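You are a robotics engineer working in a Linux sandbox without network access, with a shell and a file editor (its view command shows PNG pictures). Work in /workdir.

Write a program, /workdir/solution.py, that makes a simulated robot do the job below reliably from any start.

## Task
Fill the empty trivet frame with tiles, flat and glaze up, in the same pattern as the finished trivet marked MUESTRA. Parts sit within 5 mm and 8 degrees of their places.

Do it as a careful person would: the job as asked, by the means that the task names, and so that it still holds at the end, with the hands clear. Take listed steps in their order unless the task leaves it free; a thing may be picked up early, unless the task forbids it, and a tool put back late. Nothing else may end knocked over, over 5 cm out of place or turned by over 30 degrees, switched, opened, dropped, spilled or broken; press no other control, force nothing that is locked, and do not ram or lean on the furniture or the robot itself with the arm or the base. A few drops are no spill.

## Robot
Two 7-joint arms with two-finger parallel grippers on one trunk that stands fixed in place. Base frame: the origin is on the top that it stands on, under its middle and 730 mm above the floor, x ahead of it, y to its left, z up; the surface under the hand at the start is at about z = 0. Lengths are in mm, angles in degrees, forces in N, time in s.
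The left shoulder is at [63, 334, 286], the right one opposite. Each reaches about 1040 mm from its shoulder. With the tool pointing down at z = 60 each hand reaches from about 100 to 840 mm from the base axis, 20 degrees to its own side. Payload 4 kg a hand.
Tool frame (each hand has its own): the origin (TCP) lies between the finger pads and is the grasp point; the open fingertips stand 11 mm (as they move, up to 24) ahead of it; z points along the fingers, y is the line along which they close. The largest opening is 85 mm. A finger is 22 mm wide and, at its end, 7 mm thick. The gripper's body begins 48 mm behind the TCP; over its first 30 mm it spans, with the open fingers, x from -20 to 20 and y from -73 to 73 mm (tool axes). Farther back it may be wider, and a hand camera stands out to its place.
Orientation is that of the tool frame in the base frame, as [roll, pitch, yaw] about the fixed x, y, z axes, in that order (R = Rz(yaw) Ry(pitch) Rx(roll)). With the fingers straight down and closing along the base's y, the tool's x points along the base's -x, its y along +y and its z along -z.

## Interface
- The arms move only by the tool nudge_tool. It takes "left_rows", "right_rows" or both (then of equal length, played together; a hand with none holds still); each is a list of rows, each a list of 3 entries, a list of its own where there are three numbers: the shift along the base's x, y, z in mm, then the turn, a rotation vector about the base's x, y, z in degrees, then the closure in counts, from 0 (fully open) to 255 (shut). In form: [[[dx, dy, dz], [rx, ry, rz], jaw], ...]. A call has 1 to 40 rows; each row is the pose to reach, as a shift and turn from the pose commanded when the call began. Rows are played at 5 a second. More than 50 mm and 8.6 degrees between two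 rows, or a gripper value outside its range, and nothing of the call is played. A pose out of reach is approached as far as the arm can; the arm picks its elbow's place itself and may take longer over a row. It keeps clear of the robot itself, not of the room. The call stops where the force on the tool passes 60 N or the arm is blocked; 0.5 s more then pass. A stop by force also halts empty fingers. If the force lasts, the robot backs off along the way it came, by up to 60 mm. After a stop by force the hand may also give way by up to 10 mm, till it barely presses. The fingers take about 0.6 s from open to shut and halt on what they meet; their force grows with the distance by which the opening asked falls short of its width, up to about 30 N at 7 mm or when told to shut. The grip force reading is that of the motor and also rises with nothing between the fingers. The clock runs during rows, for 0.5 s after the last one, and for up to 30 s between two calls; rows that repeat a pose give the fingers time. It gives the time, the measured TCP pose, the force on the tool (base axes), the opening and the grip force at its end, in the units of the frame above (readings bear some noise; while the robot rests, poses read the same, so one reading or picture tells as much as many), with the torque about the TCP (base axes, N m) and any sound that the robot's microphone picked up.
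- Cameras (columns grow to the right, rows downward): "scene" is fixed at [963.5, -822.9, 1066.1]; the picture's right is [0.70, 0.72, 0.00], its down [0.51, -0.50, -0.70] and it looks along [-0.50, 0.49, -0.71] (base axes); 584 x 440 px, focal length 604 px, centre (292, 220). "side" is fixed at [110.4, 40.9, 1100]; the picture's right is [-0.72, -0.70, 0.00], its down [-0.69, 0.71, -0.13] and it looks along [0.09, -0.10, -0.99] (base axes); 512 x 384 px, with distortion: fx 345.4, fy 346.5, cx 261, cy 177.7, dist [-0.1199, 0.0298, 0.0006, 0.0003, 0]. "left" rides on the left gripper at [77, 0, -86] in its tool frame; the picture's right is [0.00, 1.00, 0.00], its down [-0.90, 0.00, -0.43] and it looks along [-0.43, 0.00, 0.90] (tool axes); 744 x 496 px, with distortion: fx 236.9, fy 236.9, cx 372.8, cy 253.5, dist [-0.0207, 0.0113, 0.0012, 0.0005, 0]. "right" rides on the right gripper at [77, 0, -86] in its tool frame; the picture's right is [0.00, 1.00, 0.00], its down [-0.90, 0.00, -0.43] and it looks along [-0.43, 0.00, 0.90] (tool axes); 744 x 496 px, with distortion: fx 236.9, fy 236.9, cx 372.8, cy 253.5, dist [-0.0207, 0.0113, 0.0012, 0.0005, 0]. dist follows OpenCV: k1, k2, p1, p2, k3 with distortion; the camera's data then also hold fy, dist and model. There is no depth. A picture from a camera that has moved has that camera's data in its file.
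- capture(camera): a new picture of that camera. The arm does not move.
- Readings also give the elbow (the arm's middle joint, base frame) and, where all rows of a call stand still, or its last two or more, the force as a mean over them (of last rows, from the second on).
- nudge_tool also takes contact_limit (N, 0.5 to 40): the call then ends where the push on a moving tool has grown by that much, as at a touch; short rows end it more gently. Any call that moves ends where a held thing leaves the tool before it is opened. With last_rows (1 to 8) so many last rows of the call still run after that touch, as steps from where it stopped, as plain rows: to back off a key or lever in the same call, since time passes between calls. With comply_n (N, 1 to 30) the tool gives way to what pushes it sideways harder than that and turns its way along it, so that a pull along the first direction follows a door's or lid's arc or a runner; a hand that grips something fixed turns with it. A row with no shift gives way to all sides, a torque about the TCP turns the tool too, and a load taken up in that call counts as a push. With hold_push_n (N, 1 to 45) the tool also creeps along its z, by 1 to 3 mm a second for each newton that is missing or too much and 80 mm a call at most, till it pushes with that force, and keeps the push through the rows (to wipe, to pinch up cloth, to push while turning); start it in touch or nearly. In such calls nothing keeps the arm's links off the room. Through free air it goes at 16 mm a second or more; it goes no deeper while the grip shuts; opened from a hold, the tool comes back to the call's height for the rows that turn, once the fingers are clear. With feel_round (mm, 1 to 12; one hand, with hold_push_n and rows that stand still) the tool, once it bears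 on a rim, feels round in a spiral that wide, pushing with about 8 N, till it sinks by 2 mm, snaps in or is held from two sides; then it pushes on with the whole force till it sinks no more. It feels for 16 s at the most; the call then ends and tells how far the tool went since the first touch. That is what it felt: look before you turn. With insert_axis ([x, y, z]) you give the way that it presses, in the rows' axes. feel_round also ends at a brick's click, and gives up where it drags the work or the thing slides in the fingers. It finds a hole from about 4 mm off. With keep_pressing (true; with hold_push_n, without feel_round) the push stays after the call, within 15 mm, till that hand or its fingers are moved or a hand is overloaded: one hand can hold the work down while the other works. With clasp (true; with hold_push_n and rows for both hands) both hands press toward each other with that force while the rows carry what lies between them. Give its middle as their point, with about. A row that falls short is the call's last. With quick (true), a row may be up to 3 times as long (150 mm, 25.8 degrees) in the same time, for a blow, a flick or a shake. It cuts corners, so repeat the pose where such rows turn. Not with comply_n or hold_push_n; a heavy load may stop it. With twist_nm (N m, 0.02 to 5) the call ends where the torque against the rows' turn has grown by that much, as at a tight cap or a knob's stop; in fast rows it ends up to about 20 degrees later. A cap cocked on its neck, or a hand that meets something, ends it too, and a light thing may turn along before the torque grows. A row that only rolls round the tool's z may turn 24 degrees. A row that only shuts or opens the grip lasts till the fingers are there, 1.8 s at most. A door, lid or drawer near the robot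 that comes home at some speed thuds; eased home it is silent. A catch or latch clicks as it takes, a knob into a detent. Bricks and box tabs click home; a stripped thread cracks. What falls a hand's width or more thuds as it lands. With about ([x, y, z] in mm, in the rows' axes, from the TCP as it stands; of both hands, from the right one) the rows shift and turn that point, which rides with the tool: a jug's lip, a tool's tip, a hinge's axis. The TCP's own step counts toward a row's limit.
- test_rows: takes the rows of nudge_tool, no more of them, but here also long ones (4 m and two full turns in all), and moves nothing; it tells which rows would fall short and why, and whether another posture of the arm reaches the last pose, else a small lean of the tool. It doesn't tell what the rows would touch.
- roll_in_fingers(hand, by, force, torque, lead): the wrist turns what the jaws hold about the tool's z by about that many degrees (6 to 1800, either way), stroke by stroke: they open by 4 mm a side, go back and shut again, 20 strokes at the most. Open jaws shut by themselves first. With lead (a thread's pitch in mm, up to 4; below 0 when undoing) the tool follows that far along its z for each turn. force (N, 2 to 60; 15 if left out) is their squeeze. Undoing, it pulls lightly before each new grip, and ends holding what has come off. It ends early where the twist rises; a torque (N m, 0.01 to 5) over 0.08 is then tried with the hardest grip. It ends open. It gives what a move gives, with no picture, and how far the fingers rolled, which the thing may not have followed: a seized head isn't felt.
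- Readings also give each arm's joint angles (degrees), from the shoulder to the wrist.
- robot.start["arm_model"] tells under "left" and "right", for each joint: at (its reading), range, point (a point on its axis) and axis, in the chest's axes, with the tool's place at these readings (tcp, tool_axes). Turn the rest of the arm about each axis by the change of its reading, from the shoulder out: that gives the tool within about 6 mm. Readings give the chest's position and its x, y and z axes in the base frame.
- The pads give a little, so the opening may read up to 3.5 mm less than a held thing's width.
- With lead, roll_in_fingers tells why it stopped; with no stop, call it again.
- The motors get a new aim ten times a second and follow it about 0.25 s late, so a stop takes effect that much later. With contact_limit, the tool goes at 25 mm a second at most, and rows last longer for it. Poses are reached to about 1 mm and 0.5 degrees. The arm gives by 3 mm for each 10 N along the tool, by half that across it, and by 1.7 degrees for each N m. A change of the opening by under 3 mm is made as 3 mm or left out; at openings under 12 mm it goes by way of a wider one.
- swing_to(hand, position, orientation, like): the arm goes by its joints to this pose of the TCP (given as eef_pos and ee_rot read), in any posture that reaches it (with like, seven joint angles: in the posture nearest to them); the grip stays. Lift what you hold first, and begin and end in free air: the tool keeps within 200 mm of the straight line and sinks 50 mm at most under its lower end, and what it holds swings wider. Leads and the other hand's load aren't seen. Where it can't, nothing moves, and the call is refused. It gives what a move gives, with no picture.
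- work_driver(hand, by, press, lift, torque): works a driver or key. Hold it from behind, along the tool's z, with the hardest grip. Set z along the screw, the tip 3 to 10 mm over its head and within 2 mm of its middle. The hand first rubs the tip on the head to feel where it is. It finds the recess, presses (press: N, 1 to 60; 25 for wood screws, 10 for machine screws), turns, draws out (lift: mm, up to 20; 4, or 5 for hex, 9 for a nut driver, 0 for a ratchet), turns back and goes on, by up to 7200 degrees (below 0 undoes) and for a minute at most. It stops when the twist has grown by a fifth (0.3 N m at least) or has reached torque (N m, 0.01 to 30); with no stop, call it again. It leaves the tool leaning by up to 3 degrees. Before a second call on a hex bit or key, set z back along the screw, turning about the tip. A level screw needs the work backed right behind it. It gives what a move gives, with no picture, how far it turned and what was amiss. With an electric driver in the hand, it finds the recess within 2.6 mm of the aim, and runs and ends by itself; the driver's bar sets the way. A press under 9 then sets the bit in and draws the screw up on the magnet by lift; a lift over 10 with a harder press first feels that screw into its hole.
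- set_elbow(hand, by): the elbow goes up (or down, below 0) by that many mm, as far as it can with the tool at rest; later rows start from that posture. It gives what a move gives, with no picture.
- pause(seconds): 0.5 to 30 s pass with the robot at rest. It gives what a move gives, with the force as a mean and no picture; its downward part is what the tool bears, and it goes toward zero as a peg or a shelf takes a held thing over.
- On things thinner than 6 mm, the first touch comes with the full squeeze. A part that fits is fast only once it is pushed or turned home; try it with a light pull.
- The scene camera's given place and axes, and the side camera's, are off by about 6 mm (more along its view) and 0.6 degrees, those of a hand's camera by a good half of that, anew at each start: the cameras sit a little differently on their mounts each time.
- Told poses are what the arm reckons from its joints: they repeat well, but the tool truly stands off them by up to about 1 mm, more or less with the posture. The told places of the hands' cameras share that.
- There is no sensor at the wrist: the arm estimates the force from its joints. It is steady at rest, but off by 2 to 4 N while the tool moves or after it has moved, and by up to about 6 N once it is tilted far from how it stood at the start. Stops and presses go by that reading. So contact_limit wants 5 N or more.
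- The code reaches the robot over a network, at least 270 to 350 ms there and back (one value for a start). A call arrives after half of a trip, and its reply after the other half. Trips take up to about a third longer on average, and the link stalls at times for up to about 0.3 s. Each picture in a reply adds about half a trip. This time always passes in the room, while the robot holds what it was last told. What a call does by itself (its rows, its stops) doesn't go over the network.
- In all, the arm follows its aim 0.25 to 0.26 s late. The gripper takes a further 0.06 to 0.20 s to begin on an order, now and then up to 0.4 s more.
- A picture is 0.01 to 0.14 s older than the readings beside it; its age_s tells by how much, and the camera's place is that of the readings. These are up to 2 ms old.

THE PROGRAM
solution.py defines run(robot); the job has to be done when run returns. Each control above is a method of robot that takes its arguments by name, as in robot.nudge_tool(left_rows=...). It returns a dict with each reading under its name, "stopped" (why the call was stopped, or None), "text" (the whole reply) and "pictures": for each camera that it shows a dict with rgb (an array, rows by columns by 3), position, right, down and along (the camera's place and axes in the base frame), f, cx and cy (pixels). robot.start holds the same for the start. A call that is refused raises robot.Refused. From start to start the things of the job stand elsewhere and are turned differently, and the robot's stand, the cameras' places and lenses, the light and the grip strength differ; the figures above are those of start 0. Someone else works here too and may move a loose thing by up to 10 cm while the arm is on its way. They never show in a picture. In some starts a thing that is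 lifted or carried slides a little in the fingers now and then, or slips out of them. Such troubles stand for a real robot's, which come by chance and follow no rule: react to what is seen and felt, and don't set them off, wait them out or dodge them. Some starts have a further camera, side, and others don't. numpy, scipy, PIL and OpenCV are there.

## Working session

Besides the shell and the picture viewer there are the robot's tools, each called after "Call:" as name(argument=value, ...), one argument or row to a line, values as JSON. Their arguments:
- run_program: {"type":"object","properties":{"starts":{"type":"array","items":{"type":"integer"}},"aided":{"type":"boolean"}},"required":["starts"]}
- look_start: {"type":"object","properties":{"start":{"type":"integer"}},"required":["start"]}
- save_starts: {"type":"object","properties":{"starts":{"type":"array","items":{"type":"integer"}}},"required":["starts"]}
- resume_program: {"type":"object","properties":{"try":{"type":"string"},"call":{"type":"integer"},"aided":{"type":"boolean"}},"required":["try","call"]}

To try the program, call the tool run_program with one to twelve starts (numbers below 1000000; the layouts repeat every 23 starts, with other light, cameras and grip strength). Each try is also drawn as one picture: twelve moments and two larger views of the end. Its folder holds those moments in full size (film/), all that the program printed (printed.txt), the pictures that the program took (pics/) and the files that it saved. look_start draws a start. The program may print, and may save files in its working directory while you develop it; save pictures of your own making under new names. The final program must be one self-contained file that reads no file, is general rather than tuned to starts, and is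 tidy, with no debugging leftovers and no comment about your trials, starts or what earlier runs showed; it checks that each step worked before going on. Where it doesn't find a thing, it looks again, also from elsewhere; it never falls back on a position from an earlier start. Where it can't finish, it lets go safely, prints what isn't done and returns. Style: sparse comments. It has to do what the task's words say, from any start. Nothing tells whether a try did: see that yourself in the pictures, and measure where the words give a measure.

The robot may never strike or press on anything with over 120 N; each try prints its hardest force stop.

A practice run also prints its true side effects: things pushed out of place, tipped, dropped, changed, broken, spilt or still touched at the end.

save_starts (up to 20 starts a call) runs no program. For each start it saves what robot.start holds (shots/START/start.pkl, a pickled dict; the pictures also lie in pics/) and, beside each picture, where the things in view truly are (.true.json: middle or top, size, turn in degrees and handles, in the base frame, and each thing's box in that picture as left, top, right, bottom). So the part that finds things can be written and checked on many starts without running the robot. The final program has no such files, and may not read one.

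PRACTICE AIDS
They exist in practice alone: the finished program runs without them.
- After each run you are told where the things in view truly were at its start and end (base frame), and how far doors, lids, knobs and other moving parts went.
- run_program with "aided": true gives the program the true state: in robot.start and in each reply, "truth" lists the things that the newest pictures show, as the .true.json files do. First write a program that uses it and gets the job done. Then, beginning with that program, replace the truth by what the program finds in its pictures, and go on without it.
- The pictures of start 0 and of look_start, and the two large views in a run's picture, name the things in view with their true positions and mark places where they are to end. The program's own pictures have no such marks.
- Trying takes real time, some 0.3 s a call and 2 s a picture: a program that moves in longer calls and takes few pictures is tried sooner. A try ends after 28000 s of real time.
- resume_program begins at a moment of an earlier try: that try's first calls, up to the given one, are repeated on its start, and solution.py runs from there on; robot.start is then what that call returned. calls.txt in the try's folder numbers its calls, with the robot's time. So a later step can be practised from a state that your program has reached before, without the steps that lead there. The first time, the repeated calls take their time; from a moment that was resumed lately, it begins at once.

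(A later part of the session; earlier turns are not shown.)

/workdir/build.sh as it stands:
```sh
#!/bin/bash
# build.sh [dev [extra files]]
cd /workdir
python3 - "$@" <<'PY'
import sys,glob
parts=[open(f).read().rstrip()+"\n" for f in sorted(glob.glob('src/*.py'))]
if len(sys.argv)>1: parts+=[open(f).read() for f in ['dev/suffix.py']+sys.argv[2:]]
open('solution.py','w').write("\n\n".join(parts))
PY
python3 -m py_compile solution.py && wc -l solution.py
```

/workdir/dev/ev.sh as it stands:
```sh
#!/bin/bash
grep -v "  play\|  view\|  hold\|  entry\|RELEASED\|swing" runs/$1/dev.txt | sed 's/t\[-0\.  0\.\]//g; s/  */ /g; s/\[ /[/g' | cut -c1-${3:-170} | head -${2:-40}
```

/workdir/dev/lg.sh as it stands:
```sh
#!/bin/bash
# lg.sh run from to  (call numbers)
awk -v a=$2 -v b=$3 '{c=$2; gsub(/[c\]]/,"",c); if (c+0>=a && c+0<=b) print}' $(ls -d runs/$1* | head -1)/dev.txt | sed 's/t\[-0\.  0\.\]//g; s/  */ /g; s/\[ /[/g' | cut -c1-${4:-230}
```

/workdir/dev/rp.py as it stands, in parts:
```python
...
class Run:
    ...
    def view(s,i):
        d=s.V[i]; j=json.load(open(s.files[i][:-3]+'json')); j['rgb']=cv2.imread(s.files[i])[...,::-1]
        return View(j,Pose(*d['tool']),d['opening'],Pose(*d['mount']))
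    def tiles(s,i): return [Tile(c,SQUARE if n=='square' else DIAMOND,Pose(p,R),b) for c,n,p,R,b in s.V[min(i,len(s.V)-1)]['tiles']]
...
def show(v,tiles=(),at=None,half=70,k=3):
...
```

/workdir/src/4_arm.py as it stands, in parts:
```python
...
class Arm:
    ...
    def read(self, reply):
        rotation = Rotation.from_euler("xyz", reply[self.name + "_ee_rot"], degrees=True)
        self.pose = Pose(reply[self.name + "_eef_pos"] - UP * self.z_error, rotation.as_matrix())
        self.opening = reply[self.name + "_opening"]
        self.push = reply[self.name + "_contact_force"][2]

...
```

```bash
cd /workdir && dev/ev.sh 019_start7 32 180
```

```text
[841 c20] SURVEY ['a yellow diamond'] bgybgybgybgy [487.1 -184.4 0. ] y-3.8 
[864 c28] UPSET [209.6 -83.6 17. ] ('yellow', array([202.1, -82.8, 7.8]), array([0., -0., -1.]), array([1. , -0.2, 0. ]))
[864 c28] SLIDE yellow [202.1 -82.8 0.8] y-9.7 t[-0. -0.] to [164.5 -69.1 0.8] y-9.7 t[-0. -0.]
[886 c35] SLID [164.5 -69.1 0.8] y-9.7 t[-0. -0.] False 0:[-0.4 -0.4]-0.1 1:[-0.1 -0.1]+0.6 2:[-0.2 1.1]+1.1 3:[-0.3 -0.4]+0.2 4:[-0.2 0. ]+0.1 6:[0.2 -0.2]+0.3 7:[0.1 -0.1]+0.2 8:
[904 c42] UPSET [184.8 -75.8 17. ] ('yellow', array([184.6, -78.5, 6.9]), array([0., -0., -1.]), array([-1. , 0.2, -0. ]))
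[904 c43] TAKE right yellow [184.6 -78.5 -0.1] y168.5 t[-0. -0.] [-22.5 29.9 36.9 10. 0. 180. 0. ] slot None cost 47.2
[948 c66] UPSET [210.6 -32.1 17. ] ('yellow', array([210. , -30.9, 16.3]), array([-0., 0., -1.]), array([-0.7, 0.7, 0. ]))
[960 c69] TAKE left yellow [210. -30.9 9.3] y136.3 t[0. 0.] [90. 78.2 85.3 10.5 -8. 124. 0. ] slot None cost 28.7
[1023 c96] UPSET [210.9 -23.2 17. ] ('yellow', array([208.3, -22. , 23.6]), array([0.9, 0.4, 0.1]), array([-0.3, 0.9, -0.4]))
[1034 c99] TAKE left yellow [214.4 -19.8 23.6] y110.6 t[31.6 -84.3] [112.5 14. 36. 7. 0. 90. 90. ] slot None cost 11.8
[1067 c118] TAKE left yellow [203.2 -34.3 22. ] y97.5 [157.5 29.9 41.9 4.8 0. 0. 0. ] slot 5 cost 3.5
```

```bash
cd /workdir && ./build.sh dev
```

```text
1809 solution.py
```

Call:
run_program(
  starts=[8,10,13,14,18,19,3,5],
)

```text
start 8: the program ran to its end; ended at 1147 s after 588 calls; force stops 0; side effects: none; picture: runs/020_start8/film.png
truly, at the start (base frame, mm): empty trivet frame middle [238.0, -251.0, 9.0], turned -93.0 degrees; green diamond tile middle [172.0, -81.0, 14.0], turned -30.0 degrees; yellow diamond tile middle [436.0, -385.0, 15.0], turned -146.0 degrees; green diamond tile middle [402.0, -638.0, 15.0], turned -83.0 degrees; yellow diamond tile middle [351.0, -53.0, 15.0], turned -95.0 degrees; green diamond tile middle [321.0, 103.0, 15.0], turned -100.0 degrees; yellow diamond tile middle [211.0, -497.0, 15.0], turned 0.0 degrees; green diamond tile middle [354.0, -425.0, 15.0], turned 80.0 degrees; yellow diamond tile middle [283.0, -30.0, 15.0], turned -76.0 degrees; blue square tile middle [249.0, 90.0, 15.0], turned -30.0 degrees; blue square tile middle [392.0, 109.0, 15.0], turned -140.0 degrees; blue square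 tile middle [97.0, -563.0, 7.0], turned -161.0 degrees; blue square tile middle [442.0, -467.0, 15.0], turned -177.0 degrees; cut tile board middle [327.0, -514.0, 4.0], turned -86.0 degrees; black diamond tile middle [286.0, -448.0, 15.0], turned -93.0 degrees; black diamond tile middle [423.0, -53.0, 15.0], turned -97.0 degrees
truly, at the end (base frame, mm): empty trivet frame middle [238.0, -251.0, 9.0], turned -93.0 degrees; green diamond tile middle [198.0, -265.0, 17.0], turned 20.0 degrees; yellow diamond tile middle [436.0, -385.0, 15.0], turned -146.0 degrees; green diamond tile middle [252.0, -291.0, 17.0], turned 110.0 degrees; yellow diamond tile middle [255.0, -215.0, 17.0], turned -116.0 degrees; green diamond tile middle [224.0, -212.0, 17.0], turned -70.0 degrees; yellow diamond tile middle [211.0, -497.0, 15.0], turned 0.0 degrees; green diamond tile middle [278.0, -237.0, 17.0], turned -159.0 degrees; yellow diamond tile middle [233.0, -241.0, 31.0], turned -109.0 degrees; blue square tile middle [186.0, -195.0, 17.0], turned -93.0 degrees; blue square tile middle [181.0, -303.0, 17.0], turned -93.0 degrees; blue square tile middle [289.0, -307.0, 17.0], turned -92.0 degrees; blue square tile middle [294.0, -200.0, 17.0], turned -93.0 degrees; cut tile board middle [327.0, -514.0, 4.0], turned -86.0 degrees; black diamond tile middle [286.0, -448.0, 15.0], turned -93.0 degrees; orange t-shirt middle [426.0, 308.0, 37.0], its own corners (two of the hem, then the upper outer ends) [[359.0, 306.0, 8.0], [415.0, 310.0, 8.0], [459.0, 213.0, 7.0], [372.0, 385.0, 7.0]], the middle of its top edge [530.0, 297.0, 8.0], 21% lying open
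Trying again: the tile slipped out of the fingers
Trying again: the tile slipped out of the fingers
Trying again: the tile slipped out of the fingers
Trying again: the fingers have no room over a tile
Trying again: the fingers have no room over a tile
Trying again: the fingers have no room over a tile
Trying again: the fingers have no room over a tile
Not done: 6 of the 12 places lack a seated tile. Not found: a green diamond. Not found: a green diamond.
t [1146.7, 588] cpu 59 worst [2.3 1. ]

start 10: the program ran to its end; ended at 703 s after 405 calls; force stops 0; side effects: none; picture: runs/020_start10/film.png
truly, at the start (base frame, mm): empty trivet frame middle [231.0, -244.0, 9.0], turned 100.0 degrees; green diamond tile middle [198.0, -82.0, 15.0], turned 7.0 degrees; yellow diamond tile middle [421.0, -543.0, 15.0], turned -1.0 degrees; green diamond tile middle [451.0, -422.0, 14.0], turned -1.0 degrees; yellow diamond tile middle [351.0, -53.0, 15.0], turned -95.0 degrees; green diamond tile middle [343.0, 57.0, 15.0], turned 119.0 degrees; yellow diamond tile middle [196.0, -470.0, 15.0], turned -89.0 degrees; green diamond tile middle [303.0, -596.0, 15.0], turned 37.0 degrees; yellow diamond tile middle [279.0, -53.0, 15.0], turned -97.0 degrees; blue square tile middle [236.0, 98.0, 15.0], turned 1.0 degrees; blue square tile middle [449.0, 65.0, 15.0], turned -75.0 degrees; blue square tile middle [142.0, -569.0, 11.0], turned 97.0 degrees; blue square tile middle [433.0, -602.0, 15.0], turned -117.0 degrees; black diamond tile middle [423.0, -53.0, 15.0], turned -97.0 degrees; star tile board middle [315.0, 15.0, 4.0], turned -90.0 degrees; cut tile board middle [306.0, -498.0, 4.0], turned -91.0 degrees
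truly, at the end (base frame, mm): empty trivet frame middle [231.0, -244.0, 9.0], turned 100.0 degrees; green diamond tile middle [267.0, -223.0, 17.0], turned 32.0 degrees; yellow diamond tile middle [192.0, -234.0, 17.0], turned 168.0 degrees; green diamond tile middle [195.0, -267.0, 17.0], turned 33.0 degrees; yellow diamond tile middle [242.0, -204.0, 17.0], turned -103.0 degrees; green diamond tile middle [209.0, -209.0, 17.0], turned 122.0 degrees; yellow diamond tile middle [270.0, -253.0, 17.0], turned -12.0 degrees; green diamond tile middle [253.0, -280.0, 17.0], turned 123.0 degrees; yellow diamond tile middle [221.0, -283.0, 17.0], turned -103.0 degrees; blue square tile middle [169.0, -200.0, 17.0], turned 10.0 degrees; blue square tile middle [294.0, -289.0, 17.0], turned -80.0 degrees; blue square tile middle [187.0, -307.0, 17.0], turned -80.0 degrees; blue square tile middle [275.0, -182.0, 17.0], turned -81.0 degrees; cut tile board middle [306.0, -498.0, 4.0], turned -91.0 degrees; black diamond tile middle [271.0, -429.0, 15.0], turned -98.0 degrees; orange t-shirt middle [426.0, 308.0, 37.0], its own corners (two of the hem, then the upper outer ends) [[359.0, 306.0, 8.0], [415.0, 310.0, 8.0], [459.0, 213.0, 7.0], [372.0, 385.0, 7.0]], the middle of its top edge [530.0, 297.0, 8.0], 21% lying open
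Done: all tiles lie flat in the sample's pattern.
t [702.9, 405] cpu 30 worst [2.6 1.4]

start 13: the program ran to its end; ended at 1219 s after 697 calls; force stops 1, the hardest at 60 N; side effects: none; picture: runs/020_start13/film.png
truly, at the start (base frame, mm): empty trivet frame middle [225.0, -132.0, 9.0], turned -1.0 degrees; green diamond tile middle [166.0, 46.0, 13.0], turned 3.0 degrees; yellow diamond tile middle [380.0, -335.0, 15.0], turned -101.0 degrees; green diamond tile middle [365.0, -423.0, 15.0], turned 16.0 degrees; yellow diamond tile middle [336.0, 181.0, 15.0], turned -119.0 degrees; green diamond tile middle [425.0, 230.0, 15.0], turned -176.0 degrees; yellow diamond tile middle [222.0, -539.0, 13.0], turned -91.0 degrees; green diamond tile middle [326.0, -513.0, 15.0], turned -51.0 degrees; yellow diamond tile middle [333.0, 67.0, 15.0], turned -122.0 degrees; blue square tile middle [254.0, 136.0, 15.0], turned -164.0 degrees; blue square tile middle [441.0, 153.0, 15.0], turned 141.0 degrees; blue square tile middle [260.0, -424.0, 15.0], turned -162.0 degrees; blue square tile middle [444.0, -520.0, 15.0], turned -162.0 degrees; black diamond tile middle [423.0, 47.0, 15.0], turned -97.0 degrees; finished trivet middle [484.0, -138.0, 28.0], turned -80.0 degrees; star tile board middle [315.0, 115.0, 4.0], turned -90.0 degrees
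truly, at the end (base frame, mm): empty trivet frame middle [166.0, -144.0, 9.0], turned -1.0 degrees; green diamond tile middle [205.0, -129.0, 17.0], turned 22.0 degrees; yellow diamond tile middle [181.0, -106.0, 17.0], turned -115.0 degrees; green diamond tile middle [126.0, -160.0, 17.0], turned 22.0 degrees; yellow diamond tile middle [203.0, -161.0, 17.0], turned 157.0 degrees; green diamond tile middle [150.0, -106.0, 17.0], turned 111.0 degrees; yellow diamond tile middle [129.0, -128.0, 17.0], turned -24.0 degrees; green diamond tile middle [182.0, -184.0, 17.0], turned -68.0 degrees; yellow diamond tile middle [150.0, -181.0, 17.0], turned -113.0 degrees; blue square tile middle [112.0, -90.0, 17.0], turned 179.0 degrees; blue square tile middle [220.0, -199.0, 17.0], turned 90.0 degrees; blue square tile middle [112.0, -197.0, 17.0], turned -91.0 degrees; blue square tile middle [221.0, -91.0, 17.0], turned 179.0 degrees; cut tile board middle [324.0, -420.0, 4.0], turned -103.0 degrees; orange t-shirt middle [427.0, 408.0, 37.0], its own corners (two of the hem, then the upper outer ends) [[359.0, 406.0, 8.0], [415.0, 410.0, 8.0], [459.0, 313.0, 7.0], [372.0, 485.0, 7.0]], the middle of its top edge [530.0, 397.0, 8.0], 21% lying open; black diamond tile middle [305.0, -345.0, 15.0], turned -110.0 degrees
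Trying again: the tile has slid in the fingers
Trying again: the tile slipped out of the fingers
Trying again: the fingers did not close on the tile's flanks
Trying again: the fingers did not close on the tile's flanks
Trying again: the fingers did not close on the tile's flanks
Trying again: the fingers did not close on the tile's flanks
Trying again: the fingers did not close on the tile's flanks
Trying again: the fingers did not close on the tile's flanks
Trying again: a green tile is no longer where it was seen
Trying again: a green tile is no longer where it was seen
Trying again: the tile slipped out of the fingers
Trying again: the tile has slid in the fingers
Trying again: the tile slipped out of the fingers
Trying again: the fingers have no room over a tile
Done: all tiles lie flat in the sample's pattern.
t [1219.0, 697] cpu 76 worst [2.3 2.1]

start 14: the program ran to its end; ended at 882 s after 487 calls; force stops 0; side effects: none; picture: runs/020_start14/film.png
truly, at the start (base frame, mm): empty trivet frame middle [273.0, -210.0, 9.0], turned -94.0 degrees; green diamond tile middle [191.0, 4.0, 15.0], turned -25.0 degrees; yellow diamond tile middle [351.0, -387.0, 15.0], turned -89.0 degrees; green diamond tile middle [447.0, -394.0, 15.0], turned 77.0 degrees; yellow diamond tile middle [358.0, -10.0, 15.0], turned -95.0 degrees; green diamond tile middle [379.0, 62.0, 15.0], turned 177.0 degrees; yellow diamond tile middle [212.0, -493.0, 15.0], turned -56.0 degrees; green diamond tile middle [353.0, -596.0, 13.0], turned -125.0 degrees; yellow diamond tile middle [286.0, -10.0, 15.0], turned -96.0 degrees; blue square tile middle [258.0, 141.0, 15.0], turned 97.0 degrees; blue square tile middle [433.0, 155.0, 15.0], turned -111.0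 degrees; blue square tile middle [132.0, -432.0, 7.0], turned 102.0 degrees; blue square tile middle [440.0, -532.0, 15.0], turned -135.0 degrees; finished trivet middle [520.0, -188.0, 28.0], turned -84.0 degrees; black diamond tile middle [430.0, -10.0, 15.0], turned -97.0 degrees; cut tile board middle [315.0, -455.0, 4.0], turned -90.0 degrees
truly, at the end (base frame, mm): empty trivet frame middle [273.0, -210.0, 9.0], turned -94.0 degrees; green diamond tile middle [286.0, -249.0, 17.0], turned -71.0 degrees; yellow diamond tile middle [326.0, -229.0, 23.0], turned -24.0 degrees; green diamond tile middle [260.0, -170.0, 17.0], turned 109.0 degrees; yellow diamond tile middle [236.0, -191.0, 17.0], turned -25.0 degrees; green diamond tile middle [313.0, -196.0, 17.0], turned -161.0 degrees; yellow diamond tile middle [212.0, -493.0, 15.0], turned -56.0 degrees; green diamond tile middle [233.0, -223.0, 17.0], turned -160.0 degrees; yellow diamond tile middle [255.0, -245.0, 17.0], turned -117.0 degrees; blue square tile middle [223.0, -152.0, 17.0], turned 87.0 degrees; blue square tile middle [215.0, -260.0, 17.0], turned -94.0 degrees; blue square tile middle [330.0, -159.0, 17.0], turned 176.0 degrees; blue square tile middle [323.0, -267.0, 17.0], turned -93.0 degrees; cut tile board middle [315.0, -455.0, 4.0], turned -90.0 degrees; black diamond tile middle [279.0, -387.0, 15.0], turned -96.0 degrees; orange t-shirt middle [426.0, 358.0, 37.0], its own corners (two of the hem, then the upper outer ends) [[359.0, 356.0, 8.0], [415.0, 360.0, 8.0], [459.0, 263.0, 7.0], [372.0, 435.0, 7.0]], the middle of its top edge [530.0, 347.0, 8.0], 21% lying open
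Trying again: the tile slipped out of the fingers
Trying again: a green tile is no longer where it was seen
Trying again: the tile slipped out of the fingers
Not done: 2 of the 12 places lack a seated tile.
t [882.0, 487] cpu 52 worst [1.9 0.5]

start 18: the program ran to its end; ended at 917 s after 552 calls; force stops 0; side effects: none; picture: runs/020_start18/film.png
truly, at the start (base frame, mm): empty trivet frame middle [270.0, -255.0, 9.0], turned -89.0 degrees; green diamond tile middle [303.0, 26.0, 15.0], turned -1.0 degrees; yellow diamond tile middle [351.0, -437.0, 15.0], turned -89.0 degrees; green diamond tile middle [464.0, -436.0, 12.0], turned 72.0 degrees; yellow diamond tile middle [344.0, -57.0, 15.0], turned -94.0 degrees; green diamond tile middle [322.0, 101.0, 15.0], turned 11.0 degrees; yellow diamond tile middle [207.0, -437.0, 15.0], turned -83.0 degrees; green diamond tile middle [360.0, -628.0, 15.0], turned -172.0 degrees; yellow diamond tile middle [258.0, -52.0, 15.0], turned 136.0 degrees; blue square tile middle [215.0, 60.0, 15.0], turned -86.0 degrees; blue square tile middle [394.0, 29.0, 15.0], turned -37.0 degrees; blue square tile middle [86.0, -481.0, 7.0], turned 22.0 degrees; blue square tile middle [272.0, -644.0, 13.0], turned 35.0 degrees; cut tile board middle [315.0, -505.0, 4.0], turned -90.0 degrees; black diamond tile middle [279.0, -437.0, 15.0], turned -96.0 degrees; black diamond tile middle [416.0, -56.0, 15.0], turned -96.0 degrees
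truly, at the end (base frame, mm): empty trivet frame middle [270.0, -255.0, 9.0], turned -89.0 degrees; green diamond tile middle [309.0, -239.0, 17.0], turned 24.0 degrees; yellow diamond tile middle [308.0, -270.0, 17.0], turned -21.0 degrees; green diamond tile middle [232.0, -271.0, 17.0], turned 24.0 degrees; yellow diamond tile middle [255.0, -293.0, 17.0], turned -111.0 degrees; green diamond tile middle [254.0, -217.0, 17.0], turned 114.0 degrees; yellow diamond tile middle [332.0, -394.0, 15.0], turned -60.0 degrees; green diamond tile middle [287.0, -294.0, 17.0], turned -66.0 degrees; yellow diamond tile middle [232.0, -240.0, 17.0], turned 159.0 degrees; blue square tile middle [215.0, -202.0, 17.0], turned -89.0 degrees; blue square tile middle [217.0, -311.0, 17.0], turned -89.0 degrees; blue square tile middle [323.0, -200.0, 17.0], turned -178.0 degrees; blue square tile middle [326.0, -308.0, 17.0], turned 91.0 degrees; cut tile board middle [315.0, -505.0, 4.0], turned -90.0 degrees; black diamond tile middle [279.0, -437.0, 15.0], turned -96.0 degrees; orange t-shirt middle [427.0, 308.0, 37.0], its own corners (two of the hem, then the upper outer ends) [[359.0, 306.0, 8.0], [415.0, 310.0, 8.0], [459.0, 213.0, 7.0], [372.0, 385.0, 7.0]], the middle of its top edge [530.0, 297.0, 8.0], 21% lying open
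Trying again: the tile slipped out of the fingers
Trying again: the tile slipped out of the fingers
Trying again: the tile slipped out of the fingers
Trying again: the tile slipped out of the fingers
Trying again: the fingers did not close on the tile's flanks
Trying again: a tile is hemmed in on all sides
Trying again: a tile is hemmed in on all sides
Trying again: a tile is hemmed in on all sides
Trying again: a tile is hemmed in on all sides
Trying again: a tile is hemmed in on all sides
Trying again: a tile is hemmed in on all sides
Trying again: a tile is hemmed in on all sides
Trying again: a tile is hemmed in on all sides
Trying again: a tile is hemmed in on all sides
Trying again: a tile is hemmed in on all sides
Trying again: a tile is hemmed in on all sides
Trying again: a tile is hemmed in on all sides
Not done: 1 of the 12 places lack a seated tile.
t [916.6, 552] cpu 67 worst [2.  0.4]

start 19: the program ran to its end; ended at 677 s after 401 calls; force stops 0; side effects: none; picture: runs/020_start19/film.png
truly, at the start (base frame, mm): empty trivet frame middle [227.0, -86.0, 9.0], turned 83.0 degrees; green diamond tile middle [224.0, 103.0, 15.0], turned -92.0 degrees; yellow diamond tile middle [363.0, -282.0, 15.0], turned -94.0 degrees; green diamond tile middle [437.0, -319.0, 15.0], turned 25.0 degrees; yellow diamond tile middle [368.0, 99.0, 15.0], turned -96.0 degrees; green diamond tile middle [386.0, 237.0, 15.0], turned -103.0 degrees; yellow diamond tile middle [169.0, -364.0, 13.0], turned -171.0 degrees; green diamond tile middle [360.0, -484.0, 15.0], turned -73.0 degrees; yellow diamond tile middle [296.0, 101.0, 15.0], turned -98.0 degrees; blue square tile middle [263.0, 183.0, 15.0], turned -160.0 degrees; blue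 square tile middle [460.0, 256.0, 15.0], turned -143.0 degrees; blue square tile middle [248.0, -455.0, 15.0], turned -177.0 degrees; blue square tile middle [294.0, -375.0, 15.0], turned 92.0 degrees; finished trivet middle [493.0, -83.0, 28.0], turned -88.0 degrees; black diamond tile middle [440.0, 97.0, 15.0], turned -99.0 degrees; star tile board middle [334.0, 168.0, 4.0], turned -92.0 degrees
truly, at the end (base frame, mm): empty trivet frame middle [227.0, -86.0, 9.0], turned 83.0 degrees; green diamond tile middle [216.0, -46.0, 17.0], turned -74.0 degrees; yellow diamond tile middle [263.0, -108.0, 17.0], turned -29.0 degrees; green diamond tile middle [188.0, -97.0, 17.0], turned 16.0 degrees; yellow diamond tile middle [207.0, -122.0, 17.0], turned -119.0 degrees; green diamond tile middle [267.0, -76.0, 17.0], turned -164.0 degrees; yellow diamond tile middle [192.0, -67.0, 17.0], turned -30.0 degrees; green diamond tile middle [238.0, -127.0, 17.0], turned 106.0 degrees; yellow diamond tile middle [247.0, -52.0, 17.0], turned -118.0 degrees; blue square tile middle [167.0, -134.0, 17.0], turned 174.0 degrees; blue square tile middle [180.0, -27.0, 17.0], turned 174.0 degrees; blue square tile middle [287.0, -39.0, 17.0], turned -97.0 degrees; blue square tile middle [274.0, -146.0, 17.0], turned 83.0 degrees; orange t-shirt middle [427.0, 458.0, 37.0], its own corners (two of the hem, then the upper outer ends) [[359.0, 456.0, 8.0], [415.0, 460.0, 8.0], [459.0, 363.0, 7.0], [372.0, 535.0, 7.0]], the middle of its top edge [530.0, 447.0, 8.0], 21% lying open; small wash basket middle [430.0, 448.0, 33.0], turned -90.0 degrees; cut tile board middle [321.0, -347.0, 4.0], turned -95.0 degrees
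Done: all tiles lie flat in the sample's pattern.
t [676.5, 401] cpu 29 worst [2.  0.8]

start 3: the program ran to its end; ended at 637 s after 360 calls; force stops 0; side effects: none; picture: runs/020_start3/film.png
truly, at the start (base frame, mm): empty trivet frame middle [288.0, -199.0, 9.0], turned -85.0 degrees; green diamond tile middle [186.0, 15.0, 15.0], turned 2.0 degrees; yellow diamond tile middle [349.0, -459.0, 15.0], turned -83.0 degrees; green diamond tile middle [429.0, -445.0, 15.0], turned 70.0 degrees; yellow diamond tile middle [351.0, -3.0, 15.0], turned -95.0 degrees; green diamond tile middle [304.0, 136.0, 15.0], turned -159.0 degrees; yellow diamond tile middle [240.0, -479.0, 15.0], turned -22.0 degrees; green diamond tile middle [320.0, -578.0, 15.0], turned 179.0 degrees; yellow diamond tile middle [267.0, -9.0, 15.0], turned 69.0 degrees; blue square tile middle [215.0, 132.0, 15.0], turned -133.0 degrees; blue square tile middle [450.0, 121.0, 15.0], turned -90.0 degrees; blue square tile middle [83.0, -504.0, 7.0], turned -68.0 degrees; blue square tile middle [421.0, -556.0, 15.0], turned -46.0 degrees; black diamond tile middle [423.0, -3.0, 15.0], turned -97.0 degrees; finished trivet middle [499.0, -180.0, 28.0], turned -91.0 degrees; star tile board middle [315.0, 65.0, 4.0], turned -90.0 degrees
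truly, at the end (base frame, mm): empty trivet frame middle [288.0, -199.0, 9.0], turned -85.0 degrees; green diamond tile middle [250.0, -218.0, 17.0], turned 28.0 degrees; yellow diamond tile middle [327.0, -213.0, 17.0], turned -17.0 degrees; green diamond tile middle [307.0, -237.0, 17.0], turned 117.0 degrees; yellow diamond tile middle [300.0, -161.0, 17.0], turned -107.0 degrees; green diamond tile middle [269.0, -162.0, 17.0], turned 117.0 degrees; yellow diamond tile middle [249.0, -186.0, 17.0], turned -17.0 degrees; green diamond tile middle [325.0, -180.0, 17.0], turned -153.0 degrees; yellow diamond tile middle [275.0, -237.0, 17.0], turned 71.0 degrees; blue square tile middle [230.0, -150.0, 17.0], turned -176.0 degrees; blue square tile middle [337.0, -141.0, 17.0], turned -85.0 degrees; blue square tile middle [239.0, -257.0, 17.0], turned 95.0 degrees; blue square tile middle [346.0, -248.0, 17.0], turned 5.0 degrees; cut tile board middle [329.0, -459.0, 4.0], turned -87.0 degrees; black diamond tile middle [289.0, -393.0, 15.0], turned -94.0 degrees; orange t-shirt middle [426.0, 358.0, 37.0], its own corners (two of the hem, then the upper outer ends) [[359.0, 356.0, 8.0], [415.0, 360.0, 8.0], [459.0, 263.0, 7.0], [372.0, 435.0, 7.0]], the middle of its top edge [530.0, 347.0, 8.0], 21% lying open
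Trying again: the fingers did not close on the tile's flanks
Done: all tiles lie flat in the sample's pattern.
t [637.1, 360] cpu 26 worst [2.7 1.1]

start 5: the program ran to its end; ended at 796 s after 471 calls; force stops 0; side effects: none; picture: runs/020_start5/film.png
truly, at the start (base frame, mm): empty trivet frame middle [276.0, -136.0, 9.0], turned -95.0 degrees; green diamond tile middle [192.0, 29.0, 15.0], turned 17.0 degrees; yellow diamond tile middle [338.0, -341.0, 15.0], turned -88.0 degrees; green diamond tile middle [434.0, -383.0, 15.0], turned 123.0 degrees; yellow diamond tile middle [351.0, 47.0, 15.0], turned -95.0 degrees; green diamond tile middle [329.0, 157.0, 15.0], turned -116.0 degrees; yellow diamond tile middle [215.0, -543.0, 15.0], turned 8.0 degrees; green diamond tile middle [335.0, -532.0, 15.0], turned -76.0 degrees; yellow diamond tile middle [279.0, 47.0, 15.0], turned -97.0 degrees; blue square tile middle [256.0, 165.0, 15.0], turned -161.0 degrees; blue square tile middle [428.0, 130.0, 15.0], turned -34.0 degrees; blue square tile middle [223.0, -443.0, 15.0], turned -33.0 degrees; blue square tile middle [405.0, -481.0, 15.0], turned -91.0 degrees; black diamond tile middle [423.0, 47.0, 15.0], turned -97.0 degrees; star tile board middle [315.0, 115.0, 4.0], turned -90.0 degrees; finished trivet middle [520.0, -132.0, 28.0], turned -84.0 degrees
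truly, at the end (base frame, mm): empty trivet frame middle [276.0, -136.0, 9.0], turned -95.0 degrees; green diamond tile middle [264.0, -95.0, 17.0], turned 107.0 degrees; yellow diamond tile middle [240.0, -116.0, 17.0], turned -28.0 degrees; green diamond tile middle [236.0, -147.0, 17.0], turned -163.0 degrees; yellow diamond tile middle [295.0, -100.0, 17.0], turned -118.0 degrees; green diamond tile middle [317.0, -124.0, 17.0], turned -162.0 degrees; yellow diamond tile middle [312.0, -155.0, 17.0], turned 152.0 degrees; green diamond tile middle [288.0, -176.0, 17.0], turned -73.0 degrees; yellow diamond tile middle [256.0, -171.0, 17.0], turned -118.0 degrees; blue square tile middle [228.0, -77.0, 17.0], turned -96.0 degrees; blue square tile middle [217.0, -184.0, 17.0], turned -95.0 degrees; blue square tile middle [335.0, -87.0, 17.0], turned 85.0 degrees; blue square tile middle [325.0, -194.0, 17.0], turned -96.0 degrees; cut tile board middle [315.0, -427.0, 4.0], turned -92.0 degrees; black diamond tile middle [282.0, -358.0, 15.0], turned -99.0 degrees; orange t-shirt middle [427.0, 408.0, 37.0], its own corners (two of the hem, then the upper outer ends) [[359.0, 406.0, 8.0], [415.0, 410.0, 8.0], [459.0, 313.0, 7.0], [372.0, 485.0, 7.0]], the middle of its top edge [530.0, 397.0, 8.0], 21% lying open
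Trying again: the tile slipped out of the fingers
Trying again: the tile slipped out of the fingers
Trying again: the tile slipped out of the fingers
Trying again: the tile slipped out of the fingers
Trying again: the tile slipped out of the fingers
Trying again: the tile slipped out of the fingers
Done: all tiles lie flat in the sample's pattern.
t [795.6, 471] cpu 35 worst [2.  0.8]
```

```bash
cd /workdir && dev/ev.sh 020_start8 80 150 | tail -n +14 | head -34
```

```text
[455 c241] SETBACK play the tile slipped out of the fingers
[487 c256] UPSET [532.8 -434.1 17. ] ('green', array([534.8, -436.3, 13.9]), array([-0.7, -0.7, 0.2]), array([0.6, -0.7, -0.4]))
[487 c257] TAKE right green [531. -440.4 13.9] y-42.4 t[-66.4 60.7] [157.5 14. 40. 7. 0. 90. 90. ] slot None cost 13.4
[541 c280] UPSET [526.9 -61. 17. ] ('green', array([521.8, -60.2, 12.4]), array([-0.4, 0.9, 0.1]), array([-0.8, -0.3, -0.4]))
[541 c281] TAKE right green [519.2 -54.8 12.4] y-153.8 t[80.8 39.7] [112.5 14. 38. 7. 0. 90. 90. ] slot None cost 9.4
[584 c303] TAKE left green [525. -88. 14.] y158.6 [202.5 29.9 41.9 4.8 -5. 0. 0. ] slot 10 cost 3.2
[616 c322] TAKE left green [170.3 -81.6 22.1] y-29.6 t[0. -14.5] [22.5 29.9 43.9 9. 0. 0. 0. ] slot None cost 11.2
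[641 c341] TAKE left green [209.5 -75.1 22. ] y-2.2 [22.5 29.9 41.9 4.8 5. 0. 0. ] slot 7 cost 4.7
[674 c362] TAKE left yellow [350.6 -53.5 22. ] y-94.6 [22.5 29.9 41.9 4.8 0. 0. 0. ] slot 2 cost 1.9
[702 c381] TAKE left yellow [283.1 -30.2 22. ] y-76.1 [22.5 29.9 41.9 4.8 0. 0. 0. ] slot 8 cost 2.5
[716 c388] SETBACK play the tile slipped out of the fingers
[719 c391] SLIDE yellow [254.4 -215.8 24. ] y-115.5 to [258.7 -213.6 24. ] y67.8 
[719 c391] SETBACK slide the fingers have no room over a tile
[721 c393] SLIDE yellow [254.4 -215.7 24. ] y-115.7 to [258.9 -213.4 24. ] y67.7 
[721 c393] SETBACK slide the fingers have no room over a tile
[723 c395] SLIDE yellow [254.4 -215.9 24. ] y-115.7 to [258.9 -213.6 24. ] y67.7 
[723 c395] SETBACK slide the fingers have no room over a tile
[725 c397] SLIDE yellow [255. -215.4 24. ] y-115.7 to [259.7 -213.1 24. ] y68.2 
[725 c397] SETBACK slide the fingers have no room over a tile
[727 c399] SLIDE green [278.4 -236.9 24. ] y20.7 to [279. -237.8 24. ] y23.2 
[741 c406] SLID [277.9 -237. 24. ] y21.2 True 0:[0.2 0.1]+0.1 1:[0.9 0.2]+1.0 3:[-0.1 0.1]+0.0 6:[0.3 -0.2]-0.0 9:[-0.4 0. ]+0.2 10:[0.2 -0.1]-0.0
[784 c425] SURVEY ['a green diamond', 'a green diamond'] bgybgybgybgy [500. -228.2 0. ] y-2.0 
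[823 c443] SURVEY ['a green diamond', 'a green diamond'] bgybgybgybgy [500. -227.3 0. ] y-2.1 
[865 c461] SURVEY ['a green diamond', 'a green diamond'] bgybgybgybgy [500. -227.7 0. ] y-2.0 
[902 c479] SURVEY ['a green diamond', 'a green diamond'] bgybgybgybgy [500.1 -228.2 0. ] y-2.1 
[943 c497] SURVEY ['a green diamond'] bgybgybgybgy [499.7 -227.6 0. ] y-2.0 
[986 c515] SURVEY ['a green diamond', 'a green diamond'] bgybgybgybgy [499.4 -227.7 0. ] y-2.0 
[1024 c533] SURVEY ['a green diamond', 'a green diamond'] bgybgybgybgy [500. -227.8 0. ] y-2.0 
[1063 c551] SURVEY ['a green diamond'] bgybgybgybgy [500.6 -227.2 0. ] y-2.0 
[1106 c569] SURVEY ['a green diamond', 'a green diamond'] bgybgybgybgy [499.6 -227.7 0. ] y-2.0 
[1144 c587] SURVEY ['a green diamond', 'a green diamond'] bgybgybgybgy [499.5 -228.3 0. ] y-2.0 
```

```bash
cd /workdir && dev/ev.sh 020_start14 80 150 | tail -n +14 | head -14; echo; dev/ev.sh 020_start18 80 150 | tail -n +22 | head -14
```

```text
[480 c274] TAKE left yellow [285.1 -10.9 22. ] y-96.5 [22.5 29.9 41.9 4.8 0. 0. 0. ] slot 8 cost 2.2
[507 c293] TAKE left yellow [357.3 -10.2 22. ] y-94.7 [22.5 29.9 41.9 4.8 0. 0. 0. ] slot 5 cost 3.3
[524 c302] SETBACK play the tile slipped out of the fingers
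[528 c305] SLIDE yellow [255. -246.6 24. ] y-116.9 to [254.2 -245.8 24. ] y-116.3 
[542 c312] SLID [254.1 -245.4 24. ] y-116.7 True 0:[0.1 -0.4]-0.1 1:[0.6 0.2]+0.4 3:[-0.5 -0.5]+0.5 6:[0.4 -0.1]-0.0 7:[0.4 0.2]+0.9 8:[-0.6 -0. ]-0.5
[568 c321] UPSET [429.4 -145.1 17. ] None
[607 c340] SURVEY ['a green diamond'] bgybgybgybgy [517.2 -188.7 0. ] y5.7 
[645 c358] SURVEY [] bgybgybgybgy [516.5 -188. 0. ] y5.8 
[653 c360] SETBACK inspect a green tile is no longer where it was seen
[705 c385] SURVEY [] bgybgybgybgy [517. -188.9 0. ] y5.8 
[735 c398] TAKE right yellow [244.1 -174.9 38.1] y-33.4 t[0.1 -0.1] [22.5 29.9 43.9 7. 0. 0. 0. ] slot None cost 10.1
[773 c417] TAKE left yellow [270. -45. 22.] y-22.5 [-22.5 29.9 41.9 4.8 0. 0. 0. ] slot 5 cost 1.7
[811 c439] TAKE right yellow [351.1 -386.6 22. ] y-89.3 [22.5 29.9 41.9 4.8 0. 0. 0. ] slot 11 cost 4.3
[824 c446] SETBACK play the tile slipped out of the fingers

[646 c369] SETBACK play the tile slipped out of the fingers
[653 c375] TAKE left yellow [344.3 -56.6 22. ] y-94.1 [22.5 29.9 41.9 4.8 0. 0. 0. ] slot 8 cost 2.3
[686 c397] TAKE left yellow [104.3 -194.8 14. ] y146.1 [202.5 29.9 41.9 4.8 0. 0. 0. ] slot 5 cost 3.3
[722 c418] TAKE right yellow [351.2 -436.9 22. ] y-89.2 [22.5 29.9 41.9 4.8 0. 0. 0. ] slot 11 cost 4.2
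[752 c438] TAKE right yellow [207.3 -437.4 22. ] y-83.2 [22.5 29.9 43.9 7. 0. 12. 0. ] slot None cost 11.1
[777 c455] TAKE right yellow [210.3 -554. 22. ] y-102.4 [22.5 29.9 41.9 4.8 0. 0. 0. ] slot 2 cost 6.1
[792 c463] SETBACK play the tile slipped out of the fingers
[799 c469] TAKE right yellow [316.4 -411.4 29.6] y-21.2 t[9.1 9.1] [-22.5 29.9 36.9 7. 0. 0. 0. ] slot None cost 11.7
[810 c473] SETBACK take the fingers did not close on the tile's flanks
[822 c482] SETBACK make_room a tile is hemmed in on all sides
[831 c488] SETBACK make_room a tile is hemmed in on all sides
[839 c494] SETBACK make_room a tile is hemmed in on all sides
[847 c500] SETBACK make_room a tile is hemmed in on all sides
[854 c506] SETBACK make_room a tile is hemmed in on all sides
```

```bash
cd /workdir && cat >> dev/rp.py <<'EOF'
def idx(r,c): return min(range(len(r.V)),key=lambda i:abs(r.V[i]['call']-c))
def sheet(items,cols=3,half=90,k=2.6):
    ims=[]
    for n,c,p in items:
        r=Run(n); i=idx(r,c); im=show(r.view(i),r.tiles(i+1),p,half,3); im=cv2.resize(im,(int(180*k),)*2,interpolation=cv2.INTER_AREA)
        cv2.putText(im,f'{n} c{r.V[i]["call"]} v{i}',(4,14),0,.5,(0,255,255)); ims.append(im)
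    ims+=[ims[0]*0]*(-len(ims)%cols)
    cv2.imwrite('v/a.png',np.vstack([np.hstack(ims[i:i+cols]) for i in range(0,len(ims),cols)]))
EOF
python3 - <<'EOF'
exec(open('dev/rp.py').read())
sheet([('020_start8',391,[238,-251,24]),('020_start8',406,[238,-251,24]),('020_start14',305,[273,-210,24]),('020_start14',450,[300,-220,24]),('020_start18',468,[316,-411,24]),('020_start18',482,[316,-411,24])])
EOF
dev/lg.sh 020_start14 446 456 200; dev/lg.sh 020_start18 474 482 250 | grep view
```

```text
[824 c446] SETBACK play the tile slipped out of the fingers
[826 c447] play r 3 [309.2 -228.2 100. ] e [0.1 0. 0.2] [0.1 -0. -0.1] F -1.1 op 0.0 J3/7 [-18.9, -39.9] 
[828 c448] play r 6 [290.7 -235.8 210. ] e [-0.2 -0.1 0.4] [0.1 0. 0.1] F 0.8 op 85.2 J3/7 [-23.8, 0.7] 
[828 c449] view 124 frame [273.6 -209.3 0. ] y-3.7 n 14 seated 10 +yellow[325.1 -231. 28.9] y-24.6 t[13.9 -15.5]
[830 c450] play r 2 [306.4 -238. 140. ] e [-0.3 0.2 0.2] [0.1 0.3 0.2] F 1.7 op 85.2 J3/7 [-22.7, -7.4] 
[830 c451] view 125 frame [272.7 -208.8 0. ] y-3.8 n 14 seated 10 -yellow[324.4 -230.7 28.9] +yellow[324.6 -230.7 29.2] y-24.4 t[14.1 -16. ]
[830 c451] SLIDE green [312.4 -194.3 24. ] y-162.1 to [312.7 -195.8 24. ] y18.7 
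[834 c452] play r 9 [312.4 -194.3 92.9] e [-0.8 -0.1 -0.7] [0. 0.2 -0. ] F 1.1 op 13.2 J3/7 [-29.6, 25.6] 
[836 c453] play r 9 [312.4 -194.3 51.9] e [-0.2 -0.1 -0.6] [0. 0.1 -0.1] F 2.5 op 13.2 J3/7 [-21.2, 18.8] 
[838 c454] play r 8 [312.4 -194.3 42.9] e [0.4 0.5 5.3] [-0. -0. -0.1] F 1.8 op 13.2 J3/7 [-20.4, 18.3] stopped in row 7 (right hand): the force on the tool changed by as much as was asked; the comman
[840 c455] play r 2 [313.1 -195.3 46.7] e [0.1 0.9 1.5] [0.2 -0.1 0.1] F 7.3 op 13.6 J3/7 [-20.6, 18.9] 
[841 c456] play r 2 [313. -196.2 46.7] e [0.2 1.4 1.5] [0.3 -0.2 0.1] F 7.3 op 13.6 J3/7 [-20.6, 18.9] 
[813 c476] view 112 frame [270.4 -254.8 0. ] y1.5 n 15 seated 11 clay[406.7 -172.8] +yellow[332.5 -393.9 22. ] y120.5 
[817 c478] view 113 frame [270.1 -254.7 0. ] y1.4 n 15 seated 11 clay[406.7 -172.8] clay[404.9 -301.6] ~yellow[332.2 -393.9 22. ] y-59.6 
[820 c480] view 114 frame [270.1 -255. 0. ] y1.4 n 15 seated 11 clay[406.7 -172.8]
[822 c482] view 115 frame [270.7 -254.8 0. ] y1.4 n 15 seated 11 clay[406.7 -172.8]
```

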